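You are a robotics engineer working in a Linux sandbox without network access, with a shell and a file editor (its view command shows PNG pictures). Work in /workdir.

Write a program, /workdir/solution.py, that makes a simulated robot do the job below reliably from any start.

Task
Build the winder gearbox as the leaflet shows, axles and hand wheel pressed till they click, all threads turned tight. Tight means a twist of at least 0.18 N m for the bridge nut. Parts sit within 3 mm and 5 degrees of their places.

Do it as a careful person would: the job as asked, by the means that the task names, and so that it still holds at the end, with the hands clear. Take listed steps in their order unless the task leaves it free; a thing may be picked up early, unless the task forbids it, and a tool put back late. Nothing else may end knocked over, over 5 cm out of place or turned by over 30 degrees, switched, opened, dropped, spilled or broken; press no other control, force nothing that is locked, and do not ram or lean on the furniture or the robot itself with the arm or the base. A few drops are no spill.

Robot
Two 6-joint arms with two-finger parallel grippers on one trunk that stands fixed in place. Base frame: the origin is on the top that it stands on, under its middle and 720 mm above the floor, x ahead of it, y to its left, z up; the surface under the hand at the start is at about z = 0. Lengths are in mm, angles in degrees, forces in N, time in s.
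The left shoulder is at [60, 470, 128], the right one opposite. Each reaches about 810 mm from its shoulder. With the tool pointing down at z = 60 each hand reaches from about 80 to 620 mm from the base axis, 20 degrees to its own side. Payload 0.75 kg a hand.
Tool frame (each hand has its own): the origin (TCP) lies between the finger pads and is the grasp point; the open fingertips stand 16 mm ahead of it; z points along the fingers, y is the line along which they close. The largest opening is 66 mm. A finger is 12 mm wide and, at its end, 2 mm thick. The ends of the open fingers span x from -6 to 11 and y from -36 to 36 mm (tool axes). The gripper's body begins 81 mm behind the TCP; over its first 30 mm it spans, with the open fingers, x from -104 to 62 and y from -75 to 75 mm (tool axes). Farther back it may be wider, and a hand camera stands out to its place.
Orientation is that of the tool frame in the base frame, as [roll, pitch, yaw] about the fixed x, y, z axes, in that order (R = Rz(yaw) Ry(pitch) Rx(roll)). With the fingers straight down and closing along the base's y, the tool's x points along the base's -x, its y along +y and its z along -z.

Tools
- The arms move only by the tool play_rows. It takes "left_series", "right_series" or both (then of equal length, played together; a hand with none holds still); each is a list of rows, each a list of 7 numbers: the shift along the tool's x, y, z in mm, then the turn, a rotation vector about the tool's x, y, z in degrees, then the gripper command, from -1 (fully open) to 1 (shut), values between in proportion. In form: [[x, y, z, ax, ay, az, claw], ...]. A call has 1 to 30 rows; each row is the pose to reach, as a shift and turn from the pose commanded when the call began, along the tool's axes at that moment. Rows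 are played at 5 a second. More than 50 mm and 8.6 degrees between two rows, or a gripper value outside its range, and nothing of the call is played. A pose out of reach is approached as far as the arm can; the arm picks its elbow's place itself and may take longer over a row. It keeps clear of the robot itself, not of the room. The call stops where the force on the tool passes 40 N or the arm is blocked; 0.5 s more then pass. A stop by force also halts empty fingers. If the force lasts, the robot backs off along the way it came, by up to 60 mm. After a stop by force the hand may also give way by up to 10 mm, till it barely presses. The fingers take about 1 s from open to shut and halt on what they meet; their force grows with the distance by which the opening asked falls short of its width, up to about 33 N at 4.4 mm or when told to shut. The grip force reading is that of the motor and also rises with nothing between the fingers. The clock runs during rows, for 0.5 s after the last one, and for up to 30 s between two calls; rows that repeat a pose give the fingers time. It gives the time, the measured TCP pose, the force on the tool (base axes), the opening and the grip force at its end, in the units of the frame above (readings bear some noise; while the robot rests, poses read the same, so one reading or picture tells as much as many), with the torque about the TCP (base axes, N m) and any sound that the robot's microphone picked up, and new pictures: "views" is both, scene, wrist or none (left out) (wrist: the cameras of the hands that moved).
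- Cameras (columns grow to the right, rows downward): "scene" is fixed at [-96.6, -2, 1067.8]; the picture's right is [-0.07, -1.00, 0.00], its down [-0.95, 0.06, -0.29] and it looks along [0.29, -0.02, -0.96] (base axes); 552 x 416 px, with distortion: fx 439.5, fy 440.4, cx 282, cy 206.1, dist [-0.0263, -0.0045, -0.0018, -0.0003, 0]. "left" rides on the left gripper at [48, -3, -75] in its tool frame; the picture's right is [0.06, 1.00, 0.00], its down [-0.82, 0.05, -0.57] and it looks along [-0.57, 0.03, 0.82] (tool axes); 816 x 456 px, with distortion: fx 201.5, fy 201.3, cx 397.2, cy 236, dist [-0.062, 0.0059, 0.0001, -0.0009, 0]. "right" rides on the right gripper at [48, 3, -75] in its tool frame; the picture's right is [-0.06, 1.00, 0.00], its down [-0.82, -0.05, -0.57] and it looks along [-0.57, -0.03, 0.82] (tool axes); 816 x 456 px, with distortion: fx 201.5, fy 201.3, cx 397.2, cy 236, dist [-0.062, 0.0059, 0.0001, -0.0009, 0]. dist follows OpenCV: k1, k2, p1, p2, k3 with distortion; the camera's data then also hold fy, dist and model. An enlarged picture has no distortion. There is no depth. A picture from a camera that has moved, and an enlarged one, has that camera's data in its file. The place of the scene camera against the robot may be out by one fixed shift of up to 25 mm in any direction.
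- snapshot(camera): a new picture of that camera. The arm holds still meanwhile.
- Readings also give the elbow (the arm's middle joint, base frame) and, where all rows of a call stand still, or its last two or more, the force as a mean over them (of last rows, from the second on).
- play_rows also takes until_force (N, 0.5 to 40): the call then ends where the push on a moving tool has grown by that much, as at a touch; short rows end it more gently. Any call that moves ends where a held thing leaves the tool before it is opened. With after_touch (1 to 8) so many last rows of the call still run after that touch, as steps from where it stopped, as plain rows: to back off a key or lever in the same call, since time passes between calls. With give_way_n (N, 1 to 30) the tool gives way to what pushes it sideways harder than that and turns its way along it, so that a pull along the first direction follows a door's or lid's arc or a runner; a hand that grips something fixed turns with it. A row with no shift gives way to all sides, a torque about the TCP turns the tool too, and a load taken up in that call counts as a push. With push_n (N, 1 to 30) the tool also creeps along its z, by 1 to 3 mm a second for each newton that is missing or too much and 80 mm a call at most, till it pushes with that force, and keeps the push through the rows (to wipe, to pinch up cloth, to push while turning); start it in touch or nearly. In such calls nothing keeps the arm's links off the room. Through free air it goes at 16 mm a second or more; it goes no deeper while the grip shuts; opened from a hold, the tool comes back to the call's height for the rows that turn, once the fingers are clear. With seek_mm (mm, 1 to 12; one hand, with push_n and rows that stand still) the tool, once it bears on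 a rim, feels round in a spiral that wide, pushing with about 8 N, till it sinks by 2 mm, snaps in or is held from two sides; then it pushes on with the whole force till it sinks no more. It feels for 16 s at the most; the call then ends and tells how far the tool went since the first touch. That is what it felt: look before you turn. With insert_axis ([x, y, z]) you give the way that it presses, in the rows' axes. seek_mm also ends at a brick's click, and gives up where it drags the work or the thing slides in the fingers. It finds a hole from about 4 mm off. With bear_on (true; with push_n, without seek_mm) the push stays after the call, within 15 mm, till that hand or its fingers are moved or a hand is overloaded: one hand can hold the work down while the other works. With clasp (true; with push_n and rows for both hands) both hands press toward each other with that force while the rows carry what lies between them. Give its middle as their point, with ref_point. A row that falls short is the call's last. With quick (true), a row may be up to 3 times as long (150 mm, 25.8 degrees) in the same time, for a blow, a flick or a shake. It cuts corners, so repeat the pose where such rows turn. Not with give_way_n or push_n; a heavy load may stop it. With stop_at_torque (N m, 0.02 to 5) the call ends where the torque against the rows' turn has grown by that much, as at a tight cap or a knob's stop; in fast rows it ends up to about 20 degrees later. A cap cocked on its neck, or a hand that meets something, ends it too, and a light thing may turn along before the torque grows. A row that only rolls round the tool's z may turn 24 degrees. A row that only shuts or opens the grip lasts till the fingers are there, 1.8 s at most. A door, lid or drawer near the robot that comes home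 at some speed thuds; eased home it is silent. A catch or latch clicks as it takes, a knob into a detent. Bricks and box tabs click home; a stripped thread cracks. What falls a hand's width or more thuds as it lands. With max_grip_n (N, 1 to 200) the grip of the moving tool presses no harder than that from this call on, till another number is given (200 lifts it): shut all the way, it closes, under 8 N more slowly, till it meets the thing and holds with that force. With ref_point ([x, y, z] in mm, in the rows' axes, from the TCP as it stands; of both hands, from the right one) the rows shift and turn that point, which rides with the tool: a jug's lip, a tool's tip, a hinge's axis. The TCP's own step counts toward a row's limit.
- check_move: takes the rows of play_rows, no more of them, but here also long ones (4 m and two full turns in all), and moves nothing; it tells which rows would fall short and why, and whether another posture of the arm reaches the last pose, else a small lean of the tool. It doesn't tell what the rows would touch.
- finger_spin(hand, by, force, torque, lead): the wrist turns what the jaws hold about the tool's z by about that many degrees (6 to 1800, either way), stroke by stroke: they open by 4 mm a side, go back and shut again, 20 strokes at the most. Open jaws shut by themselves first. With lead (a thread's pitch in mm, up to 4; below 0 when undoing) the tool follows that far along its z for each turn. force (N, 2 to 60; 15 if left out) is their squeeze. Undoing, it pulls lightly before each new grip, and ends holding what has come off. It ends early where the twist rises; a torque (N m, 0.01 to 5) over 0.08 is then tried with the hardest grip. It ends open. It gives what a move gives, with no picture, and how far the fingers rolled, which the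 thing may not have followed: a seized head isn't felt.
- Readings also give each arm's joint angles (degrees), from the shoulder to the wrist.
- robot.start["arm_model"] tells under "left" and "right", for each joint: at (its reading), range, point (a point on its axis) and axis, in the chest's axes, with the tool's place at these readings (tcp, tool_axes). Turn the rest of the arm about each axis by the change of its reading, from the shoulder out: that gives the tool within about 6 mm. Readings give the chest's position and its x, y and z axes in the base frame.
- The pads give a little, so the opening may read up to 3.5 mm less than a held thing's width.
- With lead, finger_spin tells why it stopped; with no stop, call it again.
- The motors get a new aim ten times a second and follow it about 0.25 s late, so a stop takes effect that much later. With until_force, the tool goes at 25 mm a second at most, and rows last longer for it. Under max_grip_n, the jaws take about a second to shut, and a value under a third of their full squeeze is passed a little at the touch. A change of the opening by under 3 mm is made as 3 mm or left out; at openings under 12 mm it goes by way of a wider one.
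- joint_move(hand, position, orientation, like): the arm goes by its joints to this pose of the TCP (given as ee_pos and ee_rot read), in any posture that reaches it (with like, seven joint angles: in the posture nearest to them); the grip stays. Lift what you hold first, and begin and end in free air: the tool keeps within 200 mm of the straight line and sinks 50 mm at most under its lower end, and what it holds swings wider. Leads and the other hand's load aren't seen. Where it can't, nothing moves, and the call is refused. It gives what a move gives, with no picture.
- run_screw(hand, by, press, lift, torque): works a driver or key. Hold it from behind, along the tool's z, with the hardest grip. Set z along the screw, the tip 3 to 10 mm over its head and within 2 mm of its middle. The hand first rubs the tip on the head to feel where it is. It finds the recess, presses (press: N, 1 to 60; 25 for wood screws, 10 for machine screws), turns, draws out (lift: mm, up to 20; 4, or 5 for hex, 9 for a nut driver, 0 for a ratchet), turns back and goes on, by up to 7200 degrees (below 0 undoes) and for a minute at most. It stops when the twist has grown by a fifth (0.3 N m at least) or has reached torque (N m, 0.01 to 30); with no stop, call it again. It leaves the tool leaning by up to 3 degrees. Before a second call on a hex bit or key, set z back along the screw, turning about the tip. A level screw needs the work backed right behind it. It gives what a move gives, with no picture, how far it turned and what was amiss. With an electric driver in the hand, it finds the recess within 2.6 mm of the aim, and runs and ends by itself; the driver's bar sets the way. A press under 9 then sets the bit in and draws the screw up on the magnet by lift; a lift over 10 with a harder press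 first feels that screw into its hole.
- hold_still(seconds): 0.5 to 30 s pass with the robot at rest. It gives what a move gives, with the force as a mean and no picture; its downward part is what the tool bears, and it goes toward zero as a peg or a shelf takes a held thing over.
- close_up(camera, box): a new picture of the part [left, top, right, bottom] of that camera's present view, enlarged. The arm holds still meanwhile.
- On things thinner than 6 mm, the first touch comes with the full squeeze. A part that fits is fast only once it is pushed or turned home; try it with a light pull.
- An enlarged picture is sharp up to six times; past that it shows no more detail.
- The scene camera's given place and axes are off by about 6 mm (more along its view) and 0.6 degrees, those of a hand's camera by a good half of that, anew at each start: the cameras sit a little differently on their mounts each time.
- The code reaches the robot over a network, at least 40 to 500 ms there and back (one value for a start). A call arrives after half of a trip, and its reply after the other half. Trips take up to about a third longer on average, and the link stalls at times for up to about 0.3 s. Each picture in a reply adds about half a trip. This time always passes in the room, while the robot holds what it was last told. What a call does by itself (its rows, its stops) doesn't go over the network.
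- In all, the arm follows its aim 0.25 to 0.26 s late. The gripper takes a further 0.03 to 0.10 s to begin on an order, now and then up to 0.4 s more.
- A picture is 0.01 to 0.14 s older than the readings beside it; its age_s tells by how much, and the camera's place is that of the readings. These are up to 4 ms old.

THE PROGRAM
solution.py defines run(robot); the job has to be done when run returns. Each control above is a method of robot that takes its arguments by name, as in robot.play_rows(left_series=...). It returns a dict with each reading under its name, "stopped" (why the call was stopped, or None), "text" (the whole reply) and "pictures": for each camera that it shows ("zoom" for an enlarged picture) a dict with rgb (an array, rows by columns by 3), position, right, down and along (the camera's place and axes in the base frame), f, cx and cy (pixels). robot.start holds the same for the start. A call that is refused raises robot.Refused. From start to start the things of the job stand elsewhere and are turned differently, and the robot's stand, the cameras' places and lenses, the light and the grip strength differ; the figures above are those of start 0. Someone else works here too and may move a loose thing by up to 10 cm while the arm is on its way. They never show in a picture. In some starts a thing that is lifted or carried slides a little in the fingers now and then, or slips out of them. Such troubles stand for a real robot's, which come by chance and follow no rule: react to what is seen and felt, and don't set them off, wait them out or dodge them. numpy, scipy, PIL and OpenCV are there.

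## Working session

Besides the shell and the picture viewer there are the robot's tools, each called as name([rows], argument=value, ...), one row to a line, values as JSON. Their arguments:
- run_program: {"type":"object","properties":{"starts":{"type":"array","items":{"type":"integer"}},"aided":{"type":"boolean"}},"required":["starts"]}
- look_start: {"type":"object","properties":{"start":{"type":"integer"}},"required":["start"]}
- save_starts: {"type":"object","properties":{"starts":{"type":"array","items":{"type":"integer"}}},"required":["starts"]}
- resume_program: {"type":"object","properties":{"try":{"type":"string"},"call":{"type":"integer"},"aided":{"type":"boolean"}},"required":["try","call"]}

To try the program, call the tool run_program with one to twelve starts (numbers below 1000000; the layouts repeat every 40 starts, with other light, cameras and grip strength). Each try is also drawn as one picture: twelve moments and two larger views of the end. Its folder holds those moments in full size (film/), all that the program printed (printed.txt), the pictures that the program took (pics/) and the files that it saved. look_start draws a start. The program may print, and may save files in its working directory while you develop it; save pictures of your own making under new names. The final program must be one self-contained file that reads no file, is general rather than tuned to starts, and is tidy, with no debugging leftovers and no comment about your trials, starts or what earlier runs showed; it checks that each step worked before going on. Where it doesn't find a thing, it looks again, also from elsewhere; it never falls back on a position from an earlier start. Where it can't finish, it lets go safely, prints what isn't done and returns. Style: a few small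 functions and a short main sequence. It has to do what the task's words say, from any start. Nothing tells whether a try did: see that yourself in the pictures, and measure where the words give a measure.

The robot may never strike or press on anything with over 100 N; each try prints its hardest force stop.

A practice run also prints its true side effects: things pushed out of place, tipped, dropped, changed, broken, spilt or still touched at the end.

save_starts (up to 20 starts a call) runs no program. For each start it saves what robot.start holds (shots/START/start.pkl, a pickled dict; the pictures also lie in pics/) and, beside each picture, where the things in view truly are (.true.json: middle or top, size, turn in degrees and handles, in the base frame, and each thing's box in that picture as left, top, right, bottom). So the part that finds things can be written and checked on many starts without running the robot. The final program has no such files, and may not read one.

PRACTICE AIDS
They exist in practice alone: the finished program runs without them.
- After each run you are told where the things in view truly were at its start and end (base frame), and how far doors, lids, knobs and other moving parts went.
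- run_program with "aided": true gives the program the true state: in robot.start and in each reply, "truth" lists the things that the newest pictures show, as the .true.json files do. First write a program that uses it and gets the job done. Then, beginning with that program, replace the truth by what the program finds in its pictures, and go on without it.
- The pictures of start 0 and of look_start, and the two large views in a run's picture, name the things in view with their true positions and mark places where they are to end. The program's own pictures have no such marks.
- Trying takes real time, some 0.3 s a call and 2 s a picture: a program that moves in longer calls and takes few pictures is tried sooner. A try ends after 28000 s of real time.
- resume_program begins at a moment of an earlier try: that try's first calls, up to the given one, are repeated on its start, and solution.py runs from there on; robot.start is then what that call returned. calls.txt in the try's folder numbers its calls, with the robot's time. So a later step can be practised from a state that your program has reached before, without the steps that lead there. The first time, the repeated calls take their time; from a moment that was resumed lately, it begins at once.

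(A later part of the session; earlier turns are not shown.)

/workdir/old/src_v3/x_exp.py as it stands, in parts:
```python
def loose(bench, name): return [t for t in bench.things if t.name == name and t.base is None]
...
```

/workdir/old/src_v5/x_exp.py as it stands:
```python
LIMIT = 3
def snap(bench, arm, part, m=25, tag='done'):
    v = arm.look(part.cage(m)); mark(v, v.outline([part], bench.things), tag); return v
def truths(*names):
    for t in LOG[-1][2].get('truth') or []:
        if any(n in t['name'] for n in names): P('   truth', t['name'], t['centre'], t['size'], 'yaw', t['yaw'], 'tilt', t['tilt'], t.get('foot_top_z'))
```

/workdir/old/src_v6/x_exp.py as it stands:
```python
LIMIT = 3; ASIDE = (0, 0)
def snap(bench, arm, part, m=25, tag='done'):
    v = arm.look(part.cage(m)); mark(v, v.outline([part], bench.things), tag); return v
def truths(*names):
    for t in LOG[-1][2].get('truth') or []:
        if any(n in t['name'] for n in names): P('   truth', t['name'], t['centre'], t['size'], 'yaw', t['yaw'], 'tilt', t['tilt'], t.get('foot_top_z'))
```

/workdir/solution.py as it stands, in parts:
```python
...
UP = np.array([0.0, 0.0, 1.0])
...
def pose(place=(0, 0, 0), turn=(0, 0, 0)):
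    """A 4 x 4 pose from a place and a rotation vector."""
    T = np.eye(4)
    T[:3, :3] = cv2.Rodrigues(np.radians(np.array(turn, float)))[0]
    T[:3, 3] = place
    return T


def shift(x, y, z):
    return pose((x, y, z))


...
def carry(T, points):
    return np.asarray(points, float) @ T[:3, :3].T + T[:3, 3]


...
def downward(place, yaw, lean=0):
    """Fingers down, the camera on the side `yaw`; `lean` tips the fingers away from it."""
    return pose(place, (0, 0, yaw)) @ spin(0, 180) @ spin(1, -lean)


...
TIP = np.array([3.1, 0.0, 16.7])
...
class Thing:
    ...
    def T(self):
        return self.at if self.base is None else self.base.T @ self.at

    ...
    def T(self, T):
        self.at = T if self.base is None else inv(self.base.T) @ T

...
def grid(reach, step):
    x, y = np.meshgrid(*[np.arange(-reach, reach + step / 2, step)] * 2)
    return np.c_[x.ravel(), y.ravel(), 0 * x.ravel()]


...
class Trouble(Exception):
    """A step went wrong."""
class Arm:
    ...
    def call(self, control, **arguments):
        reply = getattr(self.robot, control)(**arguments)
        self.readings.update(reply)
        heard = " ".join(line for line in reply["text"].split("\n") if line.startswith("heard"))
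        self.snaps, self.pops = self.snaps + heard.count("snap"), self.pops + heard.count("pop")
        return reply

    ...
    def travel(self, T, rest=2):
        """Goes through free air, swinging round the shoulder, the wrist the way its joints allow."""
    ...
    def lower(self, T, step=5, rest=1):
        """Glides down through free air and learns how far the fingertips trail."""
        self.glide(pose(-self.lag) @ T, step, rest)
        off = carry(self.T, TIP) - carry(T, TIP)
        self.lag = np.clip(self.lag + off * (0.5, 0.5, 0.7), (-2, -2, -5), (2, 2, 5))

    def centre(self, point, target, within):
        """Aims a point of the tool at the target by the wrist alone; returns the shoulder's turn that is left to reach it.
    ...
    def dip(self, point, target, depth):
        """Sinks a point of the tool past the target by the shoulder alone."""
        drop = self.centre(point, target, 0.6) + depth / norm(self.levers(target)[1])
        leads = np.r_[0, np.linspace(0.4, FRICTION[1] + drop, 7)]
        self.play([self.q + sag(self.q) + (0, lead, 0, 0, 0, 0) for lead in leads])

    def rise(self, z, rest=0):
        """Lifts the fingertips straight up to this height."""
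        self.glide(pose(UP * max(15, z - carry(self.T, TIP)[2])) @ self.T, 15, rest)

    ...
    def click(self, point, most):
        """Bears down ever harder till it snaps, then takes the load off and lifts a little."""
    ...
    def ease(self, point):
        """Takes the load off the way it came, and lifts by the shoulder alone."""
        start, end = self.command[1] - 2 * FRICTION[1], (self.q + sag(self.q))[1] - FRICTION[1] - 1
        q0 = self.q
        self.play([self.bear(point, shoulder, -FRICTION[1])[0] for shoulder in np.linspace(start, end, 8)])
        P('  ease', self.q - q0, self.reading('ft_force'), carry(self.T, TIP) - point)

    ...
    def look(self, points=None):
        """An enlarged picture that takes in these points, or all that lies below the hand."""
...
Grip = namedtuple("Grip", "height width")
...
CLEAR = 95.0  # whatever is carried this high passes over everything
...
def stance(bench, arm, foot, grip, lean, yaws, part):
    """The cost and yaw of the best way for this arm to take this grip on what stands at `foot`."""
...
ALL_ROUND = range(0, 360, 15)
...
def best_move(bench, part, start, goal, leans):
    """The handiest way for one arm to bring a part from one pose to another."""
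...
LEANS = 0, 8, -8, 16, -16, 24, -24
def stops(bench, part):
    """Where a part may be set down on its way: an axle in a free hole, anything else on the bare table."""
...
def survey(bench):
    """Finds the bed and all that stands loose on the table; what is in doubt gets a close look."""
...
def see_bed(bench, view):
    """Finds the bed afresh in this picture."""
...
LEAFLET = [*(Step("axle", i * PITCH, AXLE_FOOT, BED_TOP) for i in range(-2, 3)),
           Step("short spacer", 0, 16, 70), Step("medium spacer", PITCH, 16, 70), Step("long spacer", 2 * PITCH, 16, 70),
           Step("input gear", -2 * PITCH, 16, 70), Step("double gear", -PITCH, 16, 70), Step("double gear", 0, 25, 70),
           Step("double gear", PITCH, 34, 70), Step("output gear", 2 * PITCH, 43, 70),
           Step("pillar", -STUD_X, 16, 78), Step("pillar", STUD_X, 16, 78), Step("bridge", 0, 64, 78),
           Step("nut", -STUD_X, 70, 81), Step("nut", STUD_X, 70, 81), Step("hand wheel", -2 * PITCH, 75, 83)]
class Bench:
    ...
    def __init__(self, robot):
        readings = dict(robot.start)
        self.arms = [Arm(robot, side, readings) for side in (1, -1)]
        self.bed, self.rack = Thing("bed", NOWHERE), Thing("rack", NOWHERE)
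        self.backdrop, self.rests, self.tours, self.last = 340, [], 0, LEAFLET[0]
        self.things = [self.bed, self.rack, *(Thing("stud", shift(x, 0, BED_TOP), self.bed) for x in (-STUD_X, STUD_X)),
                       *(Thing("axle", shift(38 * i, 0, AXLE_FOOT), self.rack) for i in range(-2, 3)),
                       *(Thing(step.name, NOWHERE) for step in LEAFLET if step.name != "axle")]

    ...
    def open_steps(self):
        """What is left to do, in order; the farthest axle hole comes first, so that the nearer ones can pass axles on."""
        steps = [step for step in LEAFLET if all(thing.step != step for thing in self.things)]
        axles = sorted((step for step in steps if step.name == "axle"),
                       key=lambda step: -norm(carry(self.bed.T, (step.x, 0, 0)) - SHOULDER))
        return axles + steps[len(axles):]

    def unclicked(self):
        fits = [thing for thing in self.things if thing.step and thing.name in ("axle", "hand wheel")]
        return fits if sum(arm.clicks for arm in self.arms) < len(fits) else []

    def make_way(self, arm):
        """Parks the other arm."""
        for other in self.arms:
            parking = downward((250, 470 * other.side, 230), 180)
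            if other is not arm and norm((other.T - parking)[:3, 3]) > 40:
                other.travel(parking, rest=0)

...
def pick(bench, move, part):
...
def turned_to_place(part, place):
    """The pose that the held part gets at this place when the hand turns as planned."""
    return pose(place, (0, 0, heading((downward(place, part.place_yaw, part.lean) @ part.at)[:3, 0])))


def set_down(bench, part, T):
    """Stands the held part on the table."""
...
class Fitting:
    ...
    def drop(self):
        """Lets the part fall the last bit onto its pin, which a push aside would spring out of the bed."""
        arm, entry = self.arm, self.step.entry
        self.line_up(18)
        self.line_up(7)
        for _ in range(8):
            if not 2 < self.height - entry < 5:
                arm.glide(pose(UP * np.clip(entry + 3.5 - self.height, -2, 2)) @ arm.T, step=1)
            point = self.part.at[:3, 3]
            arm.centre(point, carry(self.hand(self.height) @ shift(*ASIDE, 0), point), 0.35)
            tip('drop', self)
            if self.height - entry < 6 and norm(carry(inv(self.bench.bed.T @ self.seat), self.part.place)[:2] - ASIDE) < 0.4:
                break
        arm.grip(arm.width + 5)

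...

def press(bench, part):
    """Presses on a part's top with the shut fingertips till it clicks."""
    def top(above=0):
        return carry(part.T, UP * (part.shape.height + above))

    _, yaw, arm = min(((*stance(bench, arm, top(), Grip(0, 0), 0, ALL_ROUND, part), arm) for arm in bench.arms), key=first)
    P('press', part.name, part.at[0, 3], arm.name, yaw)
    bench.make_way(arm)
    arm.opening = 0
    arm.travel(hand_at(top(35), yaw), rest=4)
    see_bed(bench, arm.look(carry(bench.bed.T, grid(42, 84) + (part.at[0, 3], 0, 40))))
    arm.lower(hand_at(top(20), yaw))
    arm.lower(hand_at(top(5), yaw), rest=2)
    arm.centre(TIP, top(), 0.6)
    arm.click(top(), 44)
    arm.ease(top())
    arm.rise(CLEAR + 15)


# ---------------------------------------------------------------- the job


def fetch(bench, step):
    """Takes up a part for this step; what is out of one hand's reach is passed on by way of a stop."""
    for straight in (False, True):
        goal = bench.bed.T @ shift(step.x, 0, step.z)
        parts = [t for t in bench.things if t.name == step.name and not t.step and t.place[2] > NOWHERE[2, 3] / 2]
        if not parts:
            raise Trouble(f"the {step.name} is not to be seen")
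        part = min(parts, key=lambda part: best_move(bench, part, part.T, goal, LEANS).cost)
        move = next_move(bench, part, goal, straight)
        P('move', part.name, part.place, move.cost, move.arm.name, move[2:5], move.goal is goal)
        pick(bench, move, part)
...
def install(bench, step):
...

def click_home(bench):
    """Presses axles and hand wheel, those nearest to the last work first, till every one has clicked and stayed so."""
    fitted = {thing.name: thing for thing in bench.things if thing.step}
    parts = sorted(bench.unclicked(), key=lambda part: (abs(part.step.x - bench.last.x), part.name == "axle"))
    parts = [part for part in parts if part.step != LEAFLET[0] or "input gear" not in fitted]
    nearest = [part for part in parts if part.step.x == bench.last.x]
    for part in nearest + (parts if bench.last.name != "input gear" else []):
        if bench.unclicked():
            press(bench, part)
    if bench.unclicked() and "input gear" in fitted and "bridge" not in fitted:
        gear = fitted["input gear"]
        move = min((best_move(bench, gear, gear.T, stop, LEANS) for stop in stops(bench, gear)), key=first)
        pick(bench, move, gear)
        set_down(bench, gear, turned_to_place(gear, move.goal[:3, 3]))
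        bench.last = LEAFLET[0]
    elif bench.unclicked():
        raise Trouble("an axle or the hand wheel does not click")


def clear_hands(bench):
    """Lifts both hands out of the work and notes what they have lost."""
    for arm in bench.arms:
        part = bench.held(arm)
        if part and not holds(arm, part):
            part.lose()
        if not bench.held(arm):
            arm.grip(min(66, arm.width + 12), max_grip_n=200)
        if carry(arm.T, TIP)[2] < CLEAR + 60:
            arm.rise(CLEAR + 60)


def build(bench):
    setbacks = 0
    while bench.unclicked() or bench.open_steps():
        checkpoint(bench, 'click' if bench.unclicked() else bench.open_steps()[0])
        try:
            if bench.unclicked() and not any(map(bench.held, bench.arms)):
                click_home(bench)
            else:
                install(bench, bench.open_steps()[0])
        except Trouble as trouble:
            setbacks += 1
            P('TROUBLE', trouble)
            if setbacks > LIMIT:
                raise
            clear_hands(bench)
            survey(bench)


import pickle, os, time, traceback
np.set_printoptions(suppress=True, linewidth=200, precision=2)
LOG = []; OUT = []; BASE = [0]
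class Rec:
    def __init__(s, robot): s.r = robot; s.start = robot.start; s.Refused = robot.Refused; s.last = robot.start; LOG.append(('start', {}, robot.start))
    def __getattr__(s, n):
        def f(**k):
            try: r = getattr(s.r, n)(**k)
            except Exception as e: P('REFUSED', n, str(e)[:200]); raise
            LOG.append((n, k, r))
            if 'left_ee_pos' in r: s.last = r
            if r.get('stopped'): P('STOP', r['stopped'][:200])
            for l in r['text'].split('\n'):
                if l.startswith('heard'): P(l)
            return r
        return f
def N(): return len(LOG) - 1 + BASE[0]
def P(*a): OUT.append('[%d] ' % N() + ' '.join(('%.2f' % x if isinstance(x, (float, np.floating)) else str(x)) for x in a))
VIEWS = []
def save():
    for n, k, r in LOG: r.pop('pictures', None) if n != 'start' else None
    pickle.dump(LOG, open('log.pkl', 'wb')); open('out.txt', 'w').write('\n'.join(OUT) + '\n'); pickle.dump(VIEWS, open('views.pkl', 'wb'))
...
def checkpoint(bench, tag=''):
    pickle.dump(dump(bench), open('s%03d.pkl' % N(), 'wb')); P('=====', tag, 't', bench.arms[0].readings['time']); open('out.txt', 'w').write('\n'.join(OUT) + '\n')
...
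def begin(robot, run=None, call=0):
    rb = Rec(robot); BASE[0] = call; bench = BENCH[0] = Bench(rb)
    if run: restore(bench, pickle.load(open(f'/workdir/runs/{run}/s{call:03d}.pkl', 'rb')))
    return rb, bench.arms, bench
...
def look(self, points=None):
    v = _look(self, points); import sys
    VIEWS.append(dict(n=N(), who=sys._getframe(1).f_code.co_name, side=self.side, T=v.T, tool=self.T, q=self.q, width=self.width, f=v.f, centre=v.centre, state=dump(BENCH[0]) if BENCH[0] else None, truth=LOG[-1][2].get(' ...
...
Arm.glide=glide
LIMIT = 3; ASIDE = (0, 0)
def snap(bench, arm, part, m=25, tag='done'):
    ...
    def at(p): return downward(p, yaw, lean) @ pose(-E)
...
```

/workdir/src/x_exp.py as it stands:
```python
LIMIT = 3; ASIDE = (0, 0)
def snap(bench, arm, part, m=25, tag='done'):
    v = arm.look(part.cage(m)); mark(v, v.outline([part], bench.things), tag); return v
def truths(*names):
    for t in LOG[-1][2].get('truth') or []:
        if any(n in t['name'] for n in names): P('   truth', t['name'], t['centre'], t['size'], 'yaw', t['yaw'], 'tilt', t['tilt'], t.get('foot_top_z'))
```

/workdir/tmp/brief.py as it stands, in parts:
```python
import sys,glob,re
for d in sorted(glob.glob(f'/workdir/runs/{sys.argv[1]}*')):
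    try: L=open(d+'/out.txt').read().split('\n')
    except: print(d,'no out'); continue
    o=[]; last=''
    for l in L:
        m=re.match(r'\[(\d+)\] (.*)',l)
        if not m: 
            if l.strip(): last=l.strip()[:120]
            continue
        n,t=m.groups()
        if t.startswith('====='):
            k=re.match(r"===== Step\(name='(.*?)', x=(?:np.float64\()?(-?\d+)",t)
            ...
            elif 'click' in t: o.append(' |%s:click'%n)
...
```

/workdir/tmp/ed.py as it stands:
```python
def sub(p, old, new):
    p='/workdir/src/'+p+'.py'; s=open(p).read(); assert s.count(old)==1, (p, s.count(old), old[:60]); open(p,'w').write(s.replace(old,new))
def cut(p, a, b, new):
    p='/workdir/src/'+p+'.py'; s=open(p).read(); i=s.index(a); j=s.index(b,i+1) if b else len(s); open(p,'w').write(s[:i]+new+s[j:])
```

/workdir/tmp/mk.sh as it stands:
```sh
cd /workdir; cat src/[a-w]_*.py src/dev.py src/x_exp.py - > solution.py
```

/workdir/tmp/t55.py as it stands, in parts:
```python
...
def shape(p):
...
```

```bash
cd /workdir; python3 - <<'EOF'
exec(open('tmp/ed.py').read())
cut('h_job','def press(bench, part):','# ---------------------------------------------------------------- the job','''def press(bench, part):
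    """Presses on a part's top with the shut fingertips till it clicks.

    The hand wheel is met with one edge, right on its middle, or the gear under it would pry its axle loose."""
    lean, point = (0, TIP) if part.name == "axle" else (3, TIP + (4, 0, 0))

    def top(above=0):
        return carry(part.T, UP * (part.shape.height + above))

    def hand(above):
        return downward(top(above), yaw, lean) @ pose(-point)

    _, yaw, arm = min(((*stance(bench, arm, top(), Grip(0, 0), lean, ALL_ROUND, part), arm) for arm in bench.arms), key=first)
    P('press', part.name, part.at[0, 3], arm.name, yaw)
    bench.make_way(arm)
    arm.opening = 0
    arm.travel(hand(35), rest=4)
    see_bed(bench, arm.look(carry(bench.bed.T, grid(42, 84) + (part.at[0, 3], 0, 40))))
    for _ in range(3):
        clicks, pops = arm.clicks, arm.pops
        arm.lower(hand(20))
        arm.lower(hand(5), rest=2)
        arm.dip(point, top(1.5), 0)
        arm.click(top(), 26 if part.name == "axle" else 36)
        P('pressed', (carry(arm.T, point) - top()) @ arm.T[:3, :3])
        arm.ease(top())
        if arm.pops == pops or part.name != "axle":
            break
    arm.rise(CLEAR + 15)


''')
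sub('h_job','''        clicks, pops = arm.clicks, arm.pops
''','''        pops = arm.pops
''')
sub('h_job','''            arm.centre(point, carry(self.hand(self.height) @ shift(*ASIDE, 0), point), 0.35)''','''            arm.centre(point, carry(self.hand(self.height), point), 0.35)''')
sub('h_job','''self.part.place)[:2] - ASIDE) < 0.4:''','''self.part.place)[:2]) < 0.4:''')
sub('h_job','''        return fits if sum(arm.clicks for arm in self.arms) < len(fits) else []''','''        return fits if sum(arm.clicks for arm in self.arms) + self.loose < len(fits) else []''')
sub('h_job','''self.backdrop, self.rests, self.tours, self.last = 340, [], 0, LEAFLET[0]''','''self.backdrop, self.rests, self.tours, self.last, self.loose = 340, [], 0, LEAFLET[0], 0''')
cut('h_job','def click_home(bench):','def clear_hands','''def click_home(bench):
    """Presses axles and hand wheel, those nearest to the last work first, till every one has clicked and stayed so."""
    fitted = {thing.name: thing for thing in bench.things if thing.step}
    parts = sorted(bench.unclicked(), key=lambda part: (abs(part.step.x - bench.last.x), part.name == "axle"))
    parts = [part for part in parts if part.step != LEAFLET[0] or "input gear" not in fitted]
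    nearest = [part for part in parts if part.step.x == bench.last.x]
    for part in nearest + (parts if bench.last.x != LEAFLET[0].x or "input gear" not in fitted else []):
        if bench.unclicked():
            press(bench, part)
    if bench.unclicked() and "input gear" in fitted and "bridge" not in fitted:
        gear = fitted["input gear"]
        move = min((best_move(bench, gear, gear.T, stop, LEANS) for stop in stops(bench, gear)), key=first)
        pick(bench, move, gear)
        set_down(bench, gear, turned_to_place(gear, move.goal[:3, 3]))
        bench.last = LEAFLET[0]
    elif bench.unclicked():
        P('TROUBLE loose')
        bench.loose += 1


''')
cut('h_job','def build(bench):',None,'''def build(bench):
    setbacks = 0
    while bench.unclicked() or bench.open_steps():
        checkpoint(bench, 'click' if bench.unclicked() else bench.open_steps()[0])
        try:
            if bench.unclicked() and not any(map(bench.held, bench.arms)):
                click_home(bench)
            else:
                install(bench, bench.open_steps()[0])
        except Trouble as trouble:
            setbacks += 1
            P('TROUBLE', trouble)
            if setbacks > LIMIT:
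                raise
            clear_hands(bench)
            survey(bench)


def withdraw(bench):
    """Puts back what is still held and parks both hands."""
    clear_hands(bench)
    for part in filter(None, map(bench.held, bench.arms)):
        set_down(bench, part, part.origin)
    bench.make_way(None)


def main(bench):
    for stages in ((calibrate, survey, build), (withdraw,)):
        try:
            for stage in stages:
                stage(bench)
        except Trouble as trouble:
            print("Stopped:", trouble)
    undone = [f"fitting the {step.name}" for step in bench.open_steps()]
    if bench.loose or bench.unclicked():
        undone.append("clicking every axle and the hand wheel home")
    print("Not done: " + ", ".join(undone) if undone else "The gearbox is built.")
    P('DONE' if not undone else 'TROUBLE undone %s' % undone[:2])
''')
sub('d_arm','''        reply = getattr(self.robot, control)(**arguments)
''','''        try:
            reply = getattr(self.robot, control)(**arguments)
        except self.robot.Refused as refusal:
            raise Trouble(refusal) from None
''')
sub('x_exp','LIMIT = 3; ASIDE = (0, 0)','LIMIT = 5')
EOF
cat > tmp/full.sh <<'XEOF'
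cd /workdir; sh tmp/mk.sh <<'EOF'
@guarded
def run(robot):
    rb, arms, bench = begin(robot)
    main(bench)
EOF
XEOF
sh tmp/full.sh; python3 -c "import solution"; grep -n "ASIDE" solution.py; ls runs | tail -20
```

```text
035_start5
035_start8
036_start1
036_start12
036_start30
036_start8
037_start12
038_start12
039_start1
039_start12
039_start30
039_start8
040_start12
041_start12
042_start12
043_start12
044_start12
045_start12
046_start12
047_start12
```

run_program(starts=[1,2,3,4,5,6,7,8], aided=true)

```text
start 1: the program ran to its end; ended at 958 s after 417 calls; force stops 0; side effects: gb base is still touched; picture: runs/048_start1/film.png
truly, at the start (base frame, mm): gearbox bed middle [309.0, -28.0, 39.0], turned -91.0 degrees; short spacer middle [239.0, 295.0, 4.0], turned 74.0 degrees; medium spacer middle [159.0, 180.0, 9.0], turned -149.0 degrees; long spacer middle [214.0, 97.0, 13.0], turned 132.0 degrees; input gear middle [205.0, -313.0, 34.0], turned 73.0 degrees; double gear middle [277.0, -288.0, 9.0], turned -77.0 degrees; double gear middle [282.0, -402.0, 9.0], turned 165.0 degrees; double gear middle [137.0, -142.0, 9.0], turned -129.0 degrees; output gear middle [377.0, -245.0, 10.0], turned -63.0 degrees; pillar middle [230.0, -23.0, 24.0], turned -66.0 degrees; pillar middle [400.0, 410.0, 24.0], turned -168.0 degrees; gearbox bridge middle [400.0, -10.0, 15.0], turned -90.0 degrees; gear axle middle [350.0, 314.0, 38.0], turned -72.0 degrees; gear axle middle [362.0, 278.0, 38.0], turned -72.0 degrees; gear axle middle [373.0, 242.0, 38.0], turned -72.0 degrees; gear axle middle [385.0, 206.0, 38.0], turned -72.0 degrees
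truly, at the end (base frame, mm): gearbox bed middle [269.0, 467.0, 82.0], turned 0.0 degrees; short spacer middle [239.0, 295.0, 4.0], turned 74.0 degrees; medium spacer middle [159.0, 180.0, 9.0], turned -149.0 degrees; long spacer middle [214.0, 97.0, 13.0], turned 132.0 degrees; input gear middle [205.0, -313.0, 34.0], turned 73.0 degrees; double gear middle [277.0, -288.0, 9.0], turned -77.0 degrees; double gear middle [282.0, -402.0, 9.0], turned 165.0 degrees; double gear middle [137.0, -142.0, 9.0], turned -129.0 degrees; output gear middle [377.0, -245.0, 10.0], turned -63.0 degrees; pillar middle [230.0, -23.0, 24.0], turned -66.0 degrees; pillar middle [400.0, 410.0, 24.0], turned -168.0 degrees; gearbox bridge middle [399.0, -6.0, 15.0], turned -89.0 degrees; gear axle middle [336.0, 467.0, 55.0], turned 17.0 degrees; gear axle middle [262.0, -143.0, 3.0], turned -131.0 degrees; gear axle middle [302.0, 467.0, 68.0], turned -17.0 degrees; gear axle middle [268.0, 467.0, 82.0], turned 20.0 degrees
Stopped: the bed is not where it was
Not done: fitting the axle, fitting the axle, fitting the short spacer, fitting the medium spacer, fitting the long spacer, fitting the input gear, fitting the double gear, fitting the double gear, fitting the double gear, fitting the output gear, fitting the pillar, fitting the pillar, fitting the bridge, fitting the nut, fitting the nut, fitting the hand wheel

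start 2: the program ran to its end; ended at 2127 s after 1052 calls; force stops 0; side effects: none; picture: runs/048_start2/film.png
truly, at the start (base frame, mm): gearbox bed middle [293.0, 2.0, 39.0], turned -88.0 degrees; short spacer middle [143.0, 88.0, 4.0], turned 172.0 degrees; medium spacer middle [337.0, 250.0, 9.0], turned -164.0 degrees; long spacer middle [358.0, 48.0, 13.0], turned -165.0 degrees; input gear middle [404.0, -299.0, 34.0], turned 55.0 degrees; double gear middle [305.0, -294.0, 9.0], turned 60.0 degrees; double gear middle [208.0, -198.0, 9.0], turned 175.0 degrees; double gear middle [208.0, -375.0, 9.0], turned 162.0 degrees; output gear middle [288.0, -212.0, 10.0], turned 176.0 degrees; pillar middle [322.0, 344.0, 24.0], turned 166.0 degrees; pillar middle [278.0, 315.0, 24.0], turned 29.0 degrees; gearbox bridge middle [400.0, -10.0, 15.0], turned -90.0 degrees; gear axle middle [402.0, 348.0, 38.0], turned -88.0 degrees; gear axle middle [403.0, 310.0, 38.0], turned -88.0 degrees; gear axle middle [404.0, 272.0, 38.0], turned -88.0 degrees; gear axle middle [405.0, 234.0, 38.0], turned -88.0 degrees
truly, at the end (base frame, mm): gearbox bed middle [296.0, 6.0, 39.0], turned -88.0 degrees; medium spacer middle [298.0, -30.0, 25.0], turned 148.0 degrees; long spacer middle [299.0, -67.0, 29.0], turned -164.0 degrees; input gear middle [294.0, 79.0, 50.0], turned 78.0 degrees; double gear middle [297.0, 6.0, 33.0], turned 110.0 degrees; double gear middle [295.0, 43.0, 25.0], turned -155.0 degrees; double gear middle [298.0, -30.0, 42.0], turned 113.0 degrees; output gear middle [299.0, -67.0, 53.0], turned -144.0 degrees; pillar middle [293.0, 121.0, 40.0], turned 135.0 degrees; pillar middle [300.0, -109.0, 40.0], turned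 6.0 degrees; gearbox bridge middle [297.0, 7.0, 67.0], turned -88.0 degrees; gear axle middle [299.0, -67.0, 38.0], turned -100.0 degrees; gear axle middle [295.0, 43.0, 38.0], turned 92.0 degrees; gear axle middle [296.0, 6.0, 38.0], turned 94.0 degrees; bridge nut middle [293.0, 121.0, 77.0], turned -124.0 degrees; bridge nut middle [300.0, -109.0, 77.0], turned 74.0 degrees
The gearbox is built.

start 3: the program ran to its end; ended at 502 s after 208 calls; force stops 0; side effects: none; picture: runs/048_start3/film.png
truly, at the start (base frame, mm): gearbox bed middle [180.0, -137.0, 39.0], turned 144.0 degrees; short spacer middle [314.0, 312.0, 4.0], turned -148.0 degrees; medium spacer middle [193.0, 166.0, 9.0], turned -38.0 degrees; long spacer middle [233.0, 15.0, 13.0], turned -120.0 degrees; input gear middle [354.0, -472.0, 34.0], turned -33.0 degrees; double gear middle [368.0, -315.0, 9.0], turned 83.0 degrees; double gear middle [200.0, -486.0, 9.0], turned -140.0 degrees; double gear middle [149.0, -316.0, 9.0], turned -169.0 degrees; output gear middle [371.0, -402.0, 10.0], turned -91.0 degrees; pillar middle [318.0, 351.0, 24.0], turned 94.0 degrees; pillar middle [189.0, 99.0, 24.0], turned 99.0 degrees; gearbox bridge middle [374.0, -105.0, 15.0], turned -100.0 degrees; gear axle middle [374.0, 219.0, 38.0], turned -84.0 degrees; gear axle middle [378.0, 181.0, 38.0], turned -84.0 degrees; gear axle middle [382.0, 143.0, 38.0], turned -84.0 degrees; gear axle middle [385.0, 105.0, 38.0], turned -84.0 degrees
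truly, at the end (base frame, mm): gearbox bed middle [180.0, -137.0, 39.0], turned 144.0 degrees; short spacer middle [314.0, 312.0, 4.0], turned -148.0 degrees; medium spacer middle [193.0, 166.0, 9.0], turned -38.0 degrees; long spacer middle [233.0, 15.0, 13.0], turned -120.0 degrees; input gear middle [354.0, -472.0, 34.0], turned -33.0 degrees; double gear middle [368.0, -315.0, 9.0], turned 83.0 degrees; double gear middle [200.0, -486.0, 9.0], turned -140.0 degrees; double gear middle [149.0, -316.0, 9.0], turned -169.0 degrees; output gear middle [371.0, -402.0, 10.0], turned -91.0 degrees; pillar middle [318.0, 351.0, 24.0], turned 94.0 degrees; pillar middle [189.0, 99.0, 24.0], turned 99.0 degrees; gearbox bridge middle [374.0, -105.0, 15.0], turned -100.0 degrees; gear axle middle [374.0, 219.0, 38.0], turned -84.0 degrees; gear axle middle [378.0, 181.0, 38.0], turned -84.0 degrees; gear axle middle [382.0, 143.0, 38.0], turned -84.0 degrees; gear axle middle [385.0, 105.0, 38.0], turned -84.0 degrees

start 4: the program ran to its end; ended at 875 s after 420 calls; force stops 0; side effects: none; picture: runs/048_start4/film.png
truly, at the start (base frame, mm): gearbox bed middle [264.0, -7.0, 39.0], turned 86.0 degrees; short spacer middle [219.0, 390.0, 4.0], turned 126.0 degrees; medium spacer middle [195.0, 299.0, 9.0], turned -91.0 degrees; long spacer middle [253.0, 303.0, 13.0], turned -175.0 degrees; input gear middle [340.0, -343.0, 34.0], turned 23.0 degrees; double gear middle [332.0, -265.0, 9.0], turned 64.0 degrees; double gear middle [240.0, -228.0, 9.0], turned -109.0 degrees; double gear middle [127.0, -81.0, 9.0], turned -150.0 degrees; output gear middle [236.0, -463.0, 10.0], turned 57.0 degrees; pillar middle [156.0, 328.0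, 24.0], turned -70.0 degrees; pillar middle [134.0, 223.0, 24.0], turned 111.0 degrees; gearbox bridge middle [350.0, 40.0, 15.0], turned -90.0 degrees; gear axle middle [355.0, 391.0, 38.0], turned -90.0 degrees; gear axle middle [355.0, 353.0, 38.0], turned -90.0 degrees; gear axle middle [355.0, 315.0, 38.0], turned -90.0 degrees; gear axle middle [355.0, 277.0, 38.0], turned -90.0 degrees
truly, at the end (base frame, mm): gearbox bed middle [264.0, -6.0, 39.0], turned 85.0 degrees; short spacer middle [219.0, 390.0, 4.0], turned 126.0 degrees; medium spacer middle [195.0, 299.0, 9.0], turned -91.0 degrees; long spacer middle [253.0, 303.0, 13.0], turned -175.0 degrees; input gear middle [340.0, -343.0, 34.0], turned 23.0 degrees; double gear middle [332.0, -265.0, 9.0], turned 64.0 degrees; double gear middle [240.0, -228.0, 9.0], turned -109.0 degrees; double gear middle [127.0, -81.0, 9.0], turned -150.0 degrees; output gear middle [236.0, -463.0, 10.0], turned 57.0 degrees; pillar middle [156.0, 328.0, 24.0], turned -70.0 degrees; pillar middle [134.0, 223.0, 24.0], turned 111.0 degrees; gearbox bridge middle [352.0, 40.0, 15.0], turned -89.0 degrees; gear axle middle [258.0, -79.0, 38.0], turned -135.0 degrees; gear axle middle [264.0, -6.0, 38.0], turned -30.0 degrees; gear axle middle [309.0, -3.0, 3.0], turned 3.0 degrees; gear axle middle [258.0, 34.0, 19.0], turned -31.0 degrees
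Stopped: the axle is not to be seen
Not done: fitting the axle, fitting the axle, fitting the short spacer, fitting the medium spacer, fitting the long spacer, fitting the input gear, fitting the double gear, fitting the double gear, fitting the double gear, fitting the output gear, fitting the pillar, fitting the pillar, fitting the bridge, fitting the nut, fitting the nut, fitting the hand wheel

start 5: the program ran to its end; ended at 2110 s after 1085 calls; force stops 0; side effects: none; picture: runs/048_start5/film.png
truly, at the start (base frame, mm): gearbox bed middle [277.0, 22.0, 39.0], turned -103.0 degrees; short spacer middle [372.0, 398.0, 4.0], turned 58.0 degrees; medium spacer middle [289.0, 392.0, 9.0], turned -62.0 degrees; long spacer middle [310.0, 258.0, 13.0], turned -161.0 degrees; input gear middle [253.0, -177.0, 34.0], turned 6.0 degrees; double gear middle [355.0, -214.0, 9.0], turned -35.0 degrees; double gear middle [182.0, -398.0, 9.0], turned 114.0 degrees; double gear middle [335.0, -438.0, 9.0], turned 144.0 degrees; output gear middle [374.0, -327.0, 10.0], turned -57.0 degrees; pillar middle [257.0, 298.0, 24.0], turned -141.0 degrees; pillar middle [164.0, 362.0, 24.0], turned -23.0 degrees; gearbox bridge middle [389.0, 11.0, 15.0], turned -93.0 degrees; gear axle middle [397.0, 348.0, 38.0], turned -88.0 degrees; gear axle middle [399.0, 310.0, 38.0], turned -88.0 degrees; gear axle middle [400.0, 272.0, 38.0], turned -88.0 degrees; gear axle middle [402.0, 234.0, 38.0], turned -88.0 degrees
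truly, at the end (base frame, mm): gearbox bed middle [277.0, 22.0, 39.0], turned -103.0 degrees; short spacer middle [278.0, 22.0, 20.0], turned 28.0 degrees; medium spacer middle [270.0, -13.0, 25.0], turned -147.0 degrees; long spacer middle [261.0, -49.0, 29.0], turned 146.0 degrees; input gear middle [293.0, 94.0, 50.0], turned 44.0 degrees; double gear middle [286.0, 58.0, 25.0], turned -10.0 degrees; double gear middle [269.0, -13.0, 42.0], turned -5.0 degrees; double gear middle [278.0, 22.0, 33.0], turned -148.0 degrees; output gear middle [261.0, -48.0, 53.0], turned -63.0 degrees; pillar middle [252.0, -90.0, 40.0], turned -160.0 degrees; pillar middle [303.0, 134.0, 40.0], turned -54.0 degrees; gearbox bridge middle [278.0, 22.0, 67.0], turned -103.0 degrees; gear axle middle [261.0, -49.0, 38.0], turned -122.0 degrees; gear axle middle [285.0, 58.0, 38.0], turned 76.0 degrees; gear axle middle [277.0, 22.0, 38.0], turned 81.0 degrees; gear axle middle [269.0, -13.0, 38.0], turned 62.0 degrees
Not done: clicking every axle and the hand wheel home

start 6: the program ran to its end; ended at 1363 s after 798 calls; force stops 0; side effects: none; picture: runs/048_start6/film.png
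truly, at the start (base frame, mm): gearbox bed middle [182.0, 44.0, 39.0], turned 90.0 degrees; short spacer middle [254.0, 415.0, 4.0], turned -62.0 degrees; medium spacer middle [161.0, 308.0, 9.0], turned -86.0 degrees; long spacer middle [261.0, 325.0, 13.0], turned 12.0 degrees; input gear middle [272.0, -405.0, 34.0], turned 12.0 degrees; double gear middle [345.0, -153.0, 9.0], turned -33.0 degrees; double gear middle [200.0, -393.0, 9.0], turned 89.0 degrees; double gear middle [247.0, -231.0, 9.0], turned -128.0 degrees; output gear middle [116.0, -307.0, 10.0], turned -82.0 degrees; pillar middle [329.0, 504.0, 24.0], turned 179.0 degrees; pillar middle [94.0, 250.0, 24.0], turned -64.0 degrees; gearbox bridge middle [350.0, 40.0, 15.0], turned -90.0 degrees; gear axle middle [277.0, 276.0, 38.0], turned -91.0 degrees; gear axle middle [276.0, 238.0, 38.0], turned -91.0 degrees; gear axle middle [275.0, 200.0, 38.0], turned -91.0 degrees; gear axle middle [275.0, 162.0, 38.0], turned -91.0 degrees
truly, at the end (base frame, mm): gearbox bed middle [183.0, 45.0, 39.0], turned 89.0 degrees; short spacer middle [183.0, 44.0, 20.0], turned -136.0 degrees; medium spacer middle [183.0, 81.0, 25.0], turned -116.0 degrees; long spacer middle [184.0, 117.0, 29.0], turned -31.0 degrees; input gear middle [182.0, -28.0, 50.0], turned 74.0 degrees; double gear middle [183.0, 45.0, 33.0], turned -140.0 degrees; double gear middle [184.0, 81.0, 42.0], turned -7.0 degrees; double gear middle [183.0, 8.0, 25.0], turned -83.0 degrees; output gear middle [184.0, 117.0, 53.0], turned 19.0 degrees; pillar middle [184.0, 160.0, 40.0], turned 31.0 degrees; pillar middle [182.0, -70.0, 40.0], turned -75.0 degrees; gearbox bridge middle [183.0, 45.0, 67.0], turned 90.0 degrees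; gear axle middle [184.0, 117.0, 38.0], turned -113.0 degrees; gear axle middle [183.0, 81.0, 38.0], turned -110.0 degrees; gear axle middle [183.0, 45.0, 38.0], turned -124.0 degrees; gear axle middle [183.0, 8.0, 38.0], turned -123.0 degrees
The gearbox is built.

start 7: the program ran to its end; ended at 1798 s after 1025 calls; force stops 0; side effects: none; picture: runs/048_start7/film.png
truly, at the start (base frame, mm): gearbox bed middle [312.0, -100.0, 39.0], turned -96.0 degrees; short spacer middle [185.0, 21.0, 4.0], turned 139.0 degrees; medium spacer middle [119.0, -95.0, 9.0], turned -4.0 degrees; long spacer middle [233.0, -70.0, 13.0], turned 125.0 degrees; input gear middle [253.0, -291.0, 34.0], turned 61.0 degrees; double gear middle [351.0, -373.0, 9.0], turned -53.0 degrees; double gear middle [163.0, -314.0, 9.0], turned -68.0 degrees; double gear middle [193.0, -406.0, 9.0], turned 10.0 degrees; output gear middle [109.0, -174.0, 10.0], turned -35.0 degrees; pillar middle [296.0, 338.0, 24.0], turned 126.0 degrees; pillar middle [238.0, 10.0, 24.0], turned -55.0 degrees; gearbox bridge middle [403.0, -128.0, 15.0], turned -88.0 degrees; gear axle middle [399.0, 258.0, 38.0], turned -98.0 degrees; gear axle middle [394.0, 220.0, 38.0], turned -98.0 degrees; gear axle middle [389.0, 183.0, 38.0], turned -98.0 degrees; gear axle middle [383.0, 145.0, 38.0], turned -98.0 degrees
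truly, at the end (base frame, mm): gearbox bed middle [314.0, -100.0, 39.0], turned -95.0 degrees; short spacer middle [314.0, -100.0, 20.0], turned 155.0 degrees; medium spacer middle [311.0, -136.0, 25.0], turned 9.0 degrees; long spacer middle [308.0, -172.0, 29.0], turned 142.0 degrees; input gear middle [321.0, -27.0, 50.0], turned 73.0 degrees; double gear middle [314.0, -100.0, 33.0], turned -37.0 degrees; double gear middle [317.0, -64.0, 25.0], turned -29.0 degrees; double gear middle [311.0, -136.0, 42.0], turned 41.0 degrees; output gear middle [307.0, -172.0, 53.0], turned -44.0 degrees; pillar middle [325.0, 14.0, 40.0], turned 81.0 degrees; pillar middle [304.0, -215.0, 40.0], turned -47.0 degrees; gearbox bridge middle [314.0, -101.0, 67.0], turned -95.0 degrees; gear axle middle [317.0, -64.0, 38.0], turned -106.0 degrees; gear axle middle [321.0, -28.0, 38.0], turned -116.0 degrees; gear axle middle [311.0, -136.0, 38.0], turned -107.0 degrees; gear axle middle [307.0, -173.0, 38.0], turned -127.0 degrees
Not done: clicking every axle and the hand wheel home

start 8: the program ran to its end; ended at 2172 s after 1024 calls; force stops 0; side effects: none; picture: runs/048_start8/film.png
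truly, at the start (base frame, mm): gearbox bed middle [287.0, -13.0, 39.0], turned -91.0 degrees; short spacer middle [296.0, 424.0, 4.0], turned -78.0 degrees; medium spacer middle [287.0, 227.0, 9.0], turned -65.0 degrees; long spacer middle [324.0, 286.0, 13.0], turned -64.0 degrees; input gear middle [318.0, -413.0, 34.0], turned -102.0 degrees; double gear middle [193.0, -479.0, 9.0], turned -145.0 degrees; double gear middle [356.0, -315.0, 9.0], turned -136.0 degrees; double gear middle [222.0, -195.0, 9.0], turned 143.0 degrees; output gear middle [119.0, -266.0, 10.0], turned -4.0 degrees; pillar middle [94.0, 177.0, 24.0], turned 152.0 degrees; pillar middle [365.0, 101.0, 24.0], turned -11.0 degrees; gearbox bridge middle [386.0, -109.0, 15.0], turned -87.0 degrees; gear axle middle [400.0, 314.0, 38.0], turned -88.0 degrees; gear axle middle [401.0, 276.0, 38.0], turned -88.0 degrees; gear axle middle [402.0, 238.0, 38.0], turned -88.0 degrees; gear axle middle [403.0, 200.0, 38.0], turned -88.0 degrees
truly, at the end (base frame, mm): gearbox bed middle [288.0, -12.0, 39.0], turned -92.0 degrees; short spacer middle [288.0, -12.0, 20.0], turned -154.0 degrees; medium spacer middle [287.0, -48.0, 25.0], turned -109.0 degrees; long spacer middle [286.0, -85.0, 29.0], turned -103.0 degrees; input gear middle [291.0, 60.0, 50.0], turned -31.0 degrees; double gear middle [287.0, -48.0, 42.0], turned -63.0 degrees; double gear middle [288.0, -12.0, 33.0], turned -121.0 degrees; double gear middle [290.0, 24.0, 25.0], turned 179.0 degrees; output gear middle [286.0, -85.0, 53.0], turned -16.0 degrees; pillar middle [292.0, 103.0, 40.0], turned -179.0 degrees; pillar middle [284.0, -127.0, 40.0], turned -16.0 degrees; gearbox bridge middle [288.0, -12.0, 67.0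], turned -92.0 degrees; gear axle middle [286.0, -85.0, 38.0], turned -92.0 degrees; gear axle middle [287.0, -49.0, 38.0], turned -110.0 degrees; gear axle middle [289.0, 24.0, 38.0], turned 12.0 degrees; gear axle middle [288.0, -12.0, 38.0], turned 14.0 degrees
The gearbox is built.
```

```bash
cd /workdir; python3 tmp/brief.py 048; tail -12 runs/048_start3/out.txt | cut -c1-200
```

```text
048_start1  |79:A72 relay.... snap |160:A36.
   <184 TROUBLE the axle is not on its seat> |221:A36. |249:click P36 snap P0 |262:A0. snap |294:A-36... snap
   <338 TROUBLE the bed is not where it was> |351:A-36 pop
   <355 TROUBLE the bed is not where it was> |368:A-36
   <372 TROUBLE the bed is not where it was> |385:A-36
   <389 TROUBLE the bed is not where it was> |402:A-36
   <406 TROUBLE the bed is not where it was>
   <417 TROUBLE undone ['fitting the axle', 'fitting the axle']> END@417 957.50 
048_start2  |69:A72
   <80 TROUBLE the bed is not where it was> |93:A72. snap |110:A36. snap |140:A0. snap |162:A-36. snap |185:A-72. snap |207:SS0 pop. |229:click P0 snap P0 |238:MS36 pop. |256:click P36 snap P0 |267:LS72 relay pop. |304:click P72 snap P0 |312:IG-72. |340:DG-36 pop. |366:click P-36 snap P0 |378:DG0 pop.~~ |399:click P0 snap P0 |409:DG36 pop. |428:click P36 snap P0 pop snap P0 |461:OG72 pop. snap, pop pop~~~~~~ |485:click P72 snap P-1 P72 P0 pop snap P0 P36 snap P2 |543:P-115.. |581:P115 relay
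   <609 TROUBLE the bed is not where it was> |622:P115. |633:B0. |655:N-115........
   <757 TROUBLE the nut does not go on> |770:N-115........ |887:N115 relay. |967:HW-72 relay |1031:click P-72 snap P0
   <1052 DONE> END@1052 2126.80 
048_start3  |184:A-72
   <184 TROUBLE the axle is not to be seen> END@208 501.50 KeyError: 'rack'
048_start4  |71:A-72. snap |98:A-36. snap |120:A0.
   <147 TROUBLE the axle is not on its seat> |188:A0.
   <220 TROUBLE the axle is not on its seat> |257:A0. snap |288:A36
   <288 TROUBLE the axle is not to be seen> |329:A36
   <329 TROUBLE the axle is not to be seen> |374:A36
   <374 TROUBLE the axle is not to be seen> |416:A36
   <416 TROUBLE the axle is not to be seen>
   <420 TROUBLE undone ['fitting the axle', 'fitting the axle']> END@420 875.00 
048_start5  |67:A72. |93:click P72 P0 P72 P-1
   <165 TROUBLE loose> |165:A36. snap |192:A0. snap |217:A-36. snap |240:A-72. snap |260:SS0 pop. |280:click P0 snap P-1 |291:MS36. pop |309:click P36 snap P0 |321:LS72.. |355:IG-72 relay. |393:DG-36. |413:DG0 pop.~~~ |436:click P0 snap P0 |456:DG36 pop. |475:click P36 snap P0 |496:OG72
   <500 TROUBLE the output gear is not where it was> |530:OG72. pop~~~~ pop~~
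   <562 TROUBLE the bed is not where it was> |587:click P72 snap P2 P72 P0 pop snap P1 P36
   <625 TROUBLE the bed is not where it was> |650:click P72
   <652 TROUBLE the bed is not where it was> |677:click P72
   <679 TROUBLE the bed is not where it was> |704:click P72 P0 pop snap P1 P72 P0 pop snap P1 P36 snap P-1 |770:P-115. |792:P115 relay. |828:B0. |853:N-115.. |920:N115 relay. |1002:HW-72 relay |1062:click P-72 snap, pop P2
   <1081 TROUBLE loose>
   <1085 TROUBLE undone ['clicking every axle and the hand wheel home']> END@1085 2109.70 
048_start6  |69:A-72. snap |88:A-36. snap |113:A0. snap |142:A36. snap |168:A72. snap |189:SS0.~ |216:MS36 pop. |237:click P36 snap P0 |248:LS72 pop. |267:click P72 snap P0 |282:IG-72. |302:DG-36 pop. |320:click P-36 snap P0 |331:DG0. |358:DG36 pop.~~~~~~ |385:click P36 snap P0 |400:OG72 relay
   <423 TROUBLE the left arm does not reach> |448:OG72 pop. snap pop, pop~~~~~ |480:click P72 snap P0 P72 P0 P36 snap P2 |529:P-115. |551:P115. |569:B0. |592:N-115. |650:N115.....
   <737 STOP stopped in row 6 (left hand): the held thing left the tool; the commanded pose is now the measu> |741:HW-72 |772:click P-72 snap P2
   <798 DONE> END@798 1363.40 
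048_start7  |78:A72 relay.. snap |120:A36 relay.. snap |170:A0. |206:click P0 snap P0 |218:A-36. snap |247:A-72. snap |273:SS0 pop. |294:click P0 P4 P0 P6 P36 pop snap P4 pop snap P1 pop snap P2 P-36 P0 pop snap P0 P72 P0 pop snap P0 P-72 P0
   <456 TROUBLE loose> |456:MS36 pop. |476:click P36 snap P0 |485:LS72 pop. |504:click P72 snap P0 |515:IG-72. |535:DG-36 pop.~~~~ |557:click P-36 snap P0 |567:DG0. snap. pop |597:DG36 pop. |617:click P36 snap P0 |632:OG72 pop. pop~~~~~~~~
   <654 TROUBLE the output gear does not go down> |667:click. |679:click P72 snap P0 P72 P0 P36 snap P0 |716:P-115.. |744:P115. |764:B0. pop |784:click P0 snap P0 |798:N-115
   <803 TROUBLE the nut is not where it was> |827:N-115. |895:N115. |954:HW-72 |1008:click P-72 snap P0
   <1025 TROUBLE undone ['clicking every axle and the hand wheel home']> END@1025 1797.60 
048_start8  |67:A72. snap |100:A36. snap |126:A0. snap |150:A-36. snap |174:A-72. snap |198:SS0 pop. |216:click P0 snap P0 |227:MS36 pop. |254:click P36 snap P1 |266:LS72 relay. pop |303:click P72 snap P0 |313:IG-72 relay. |355:DG-36 pop. snap pop~ |383:click P-36 snap P0 |397:DG0 pop. |416:click P0 snap P0 |427:DG36. pop pop~~~~~~~ |453:click P36 snap P0 P36 P1 pop snap P0 P72 P-1 P0 snap P1 |520:OG72. pop pop~~~~~~ |544:click P72 snap P0 P72 P1 pop snap P1 P36 snap P0 |593:P-115. |614:P115 relay. |655:B0. |673:N-115. |732:N115 relay........
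   <857 TROUBLE the nut does not go on> |870:N115.
   <917 STOP stopped in row 24 (right hand): the held thing left the tool; the commanded pose is now the mea> |921:HW-72 relay |1005:click P-72 snap P0
   <1024 DONE> END@1024 2171.30 
  File "solution.py", line 923, in survey
    if support > 0.22 and "spacer" not in name or confirm(bench, missing[0]):
                                                  ~~~~~~~^^^^^^^^^^^^^^^^^^^
  File "solution.py", line 935, in confirm
    move, rays, top = best_move(bench, part, part.T, part.T, LEANS), [], part.place[2] + part.shape.height
                      ~~~~~~~~~^^^^^^^^^^^^^^^^^^^^^^^^^^^^^^^^^^^^
  File "solution.py", line 798, in best_move
    extra, yaw = stance(bench, arm, T[:3, 3], GRIPS[part.name], lean, choice, part)
                                              ~~~~~^^^^^^^^^^^
KeyError: 'rack'

[208] ===== end t 501.50
```

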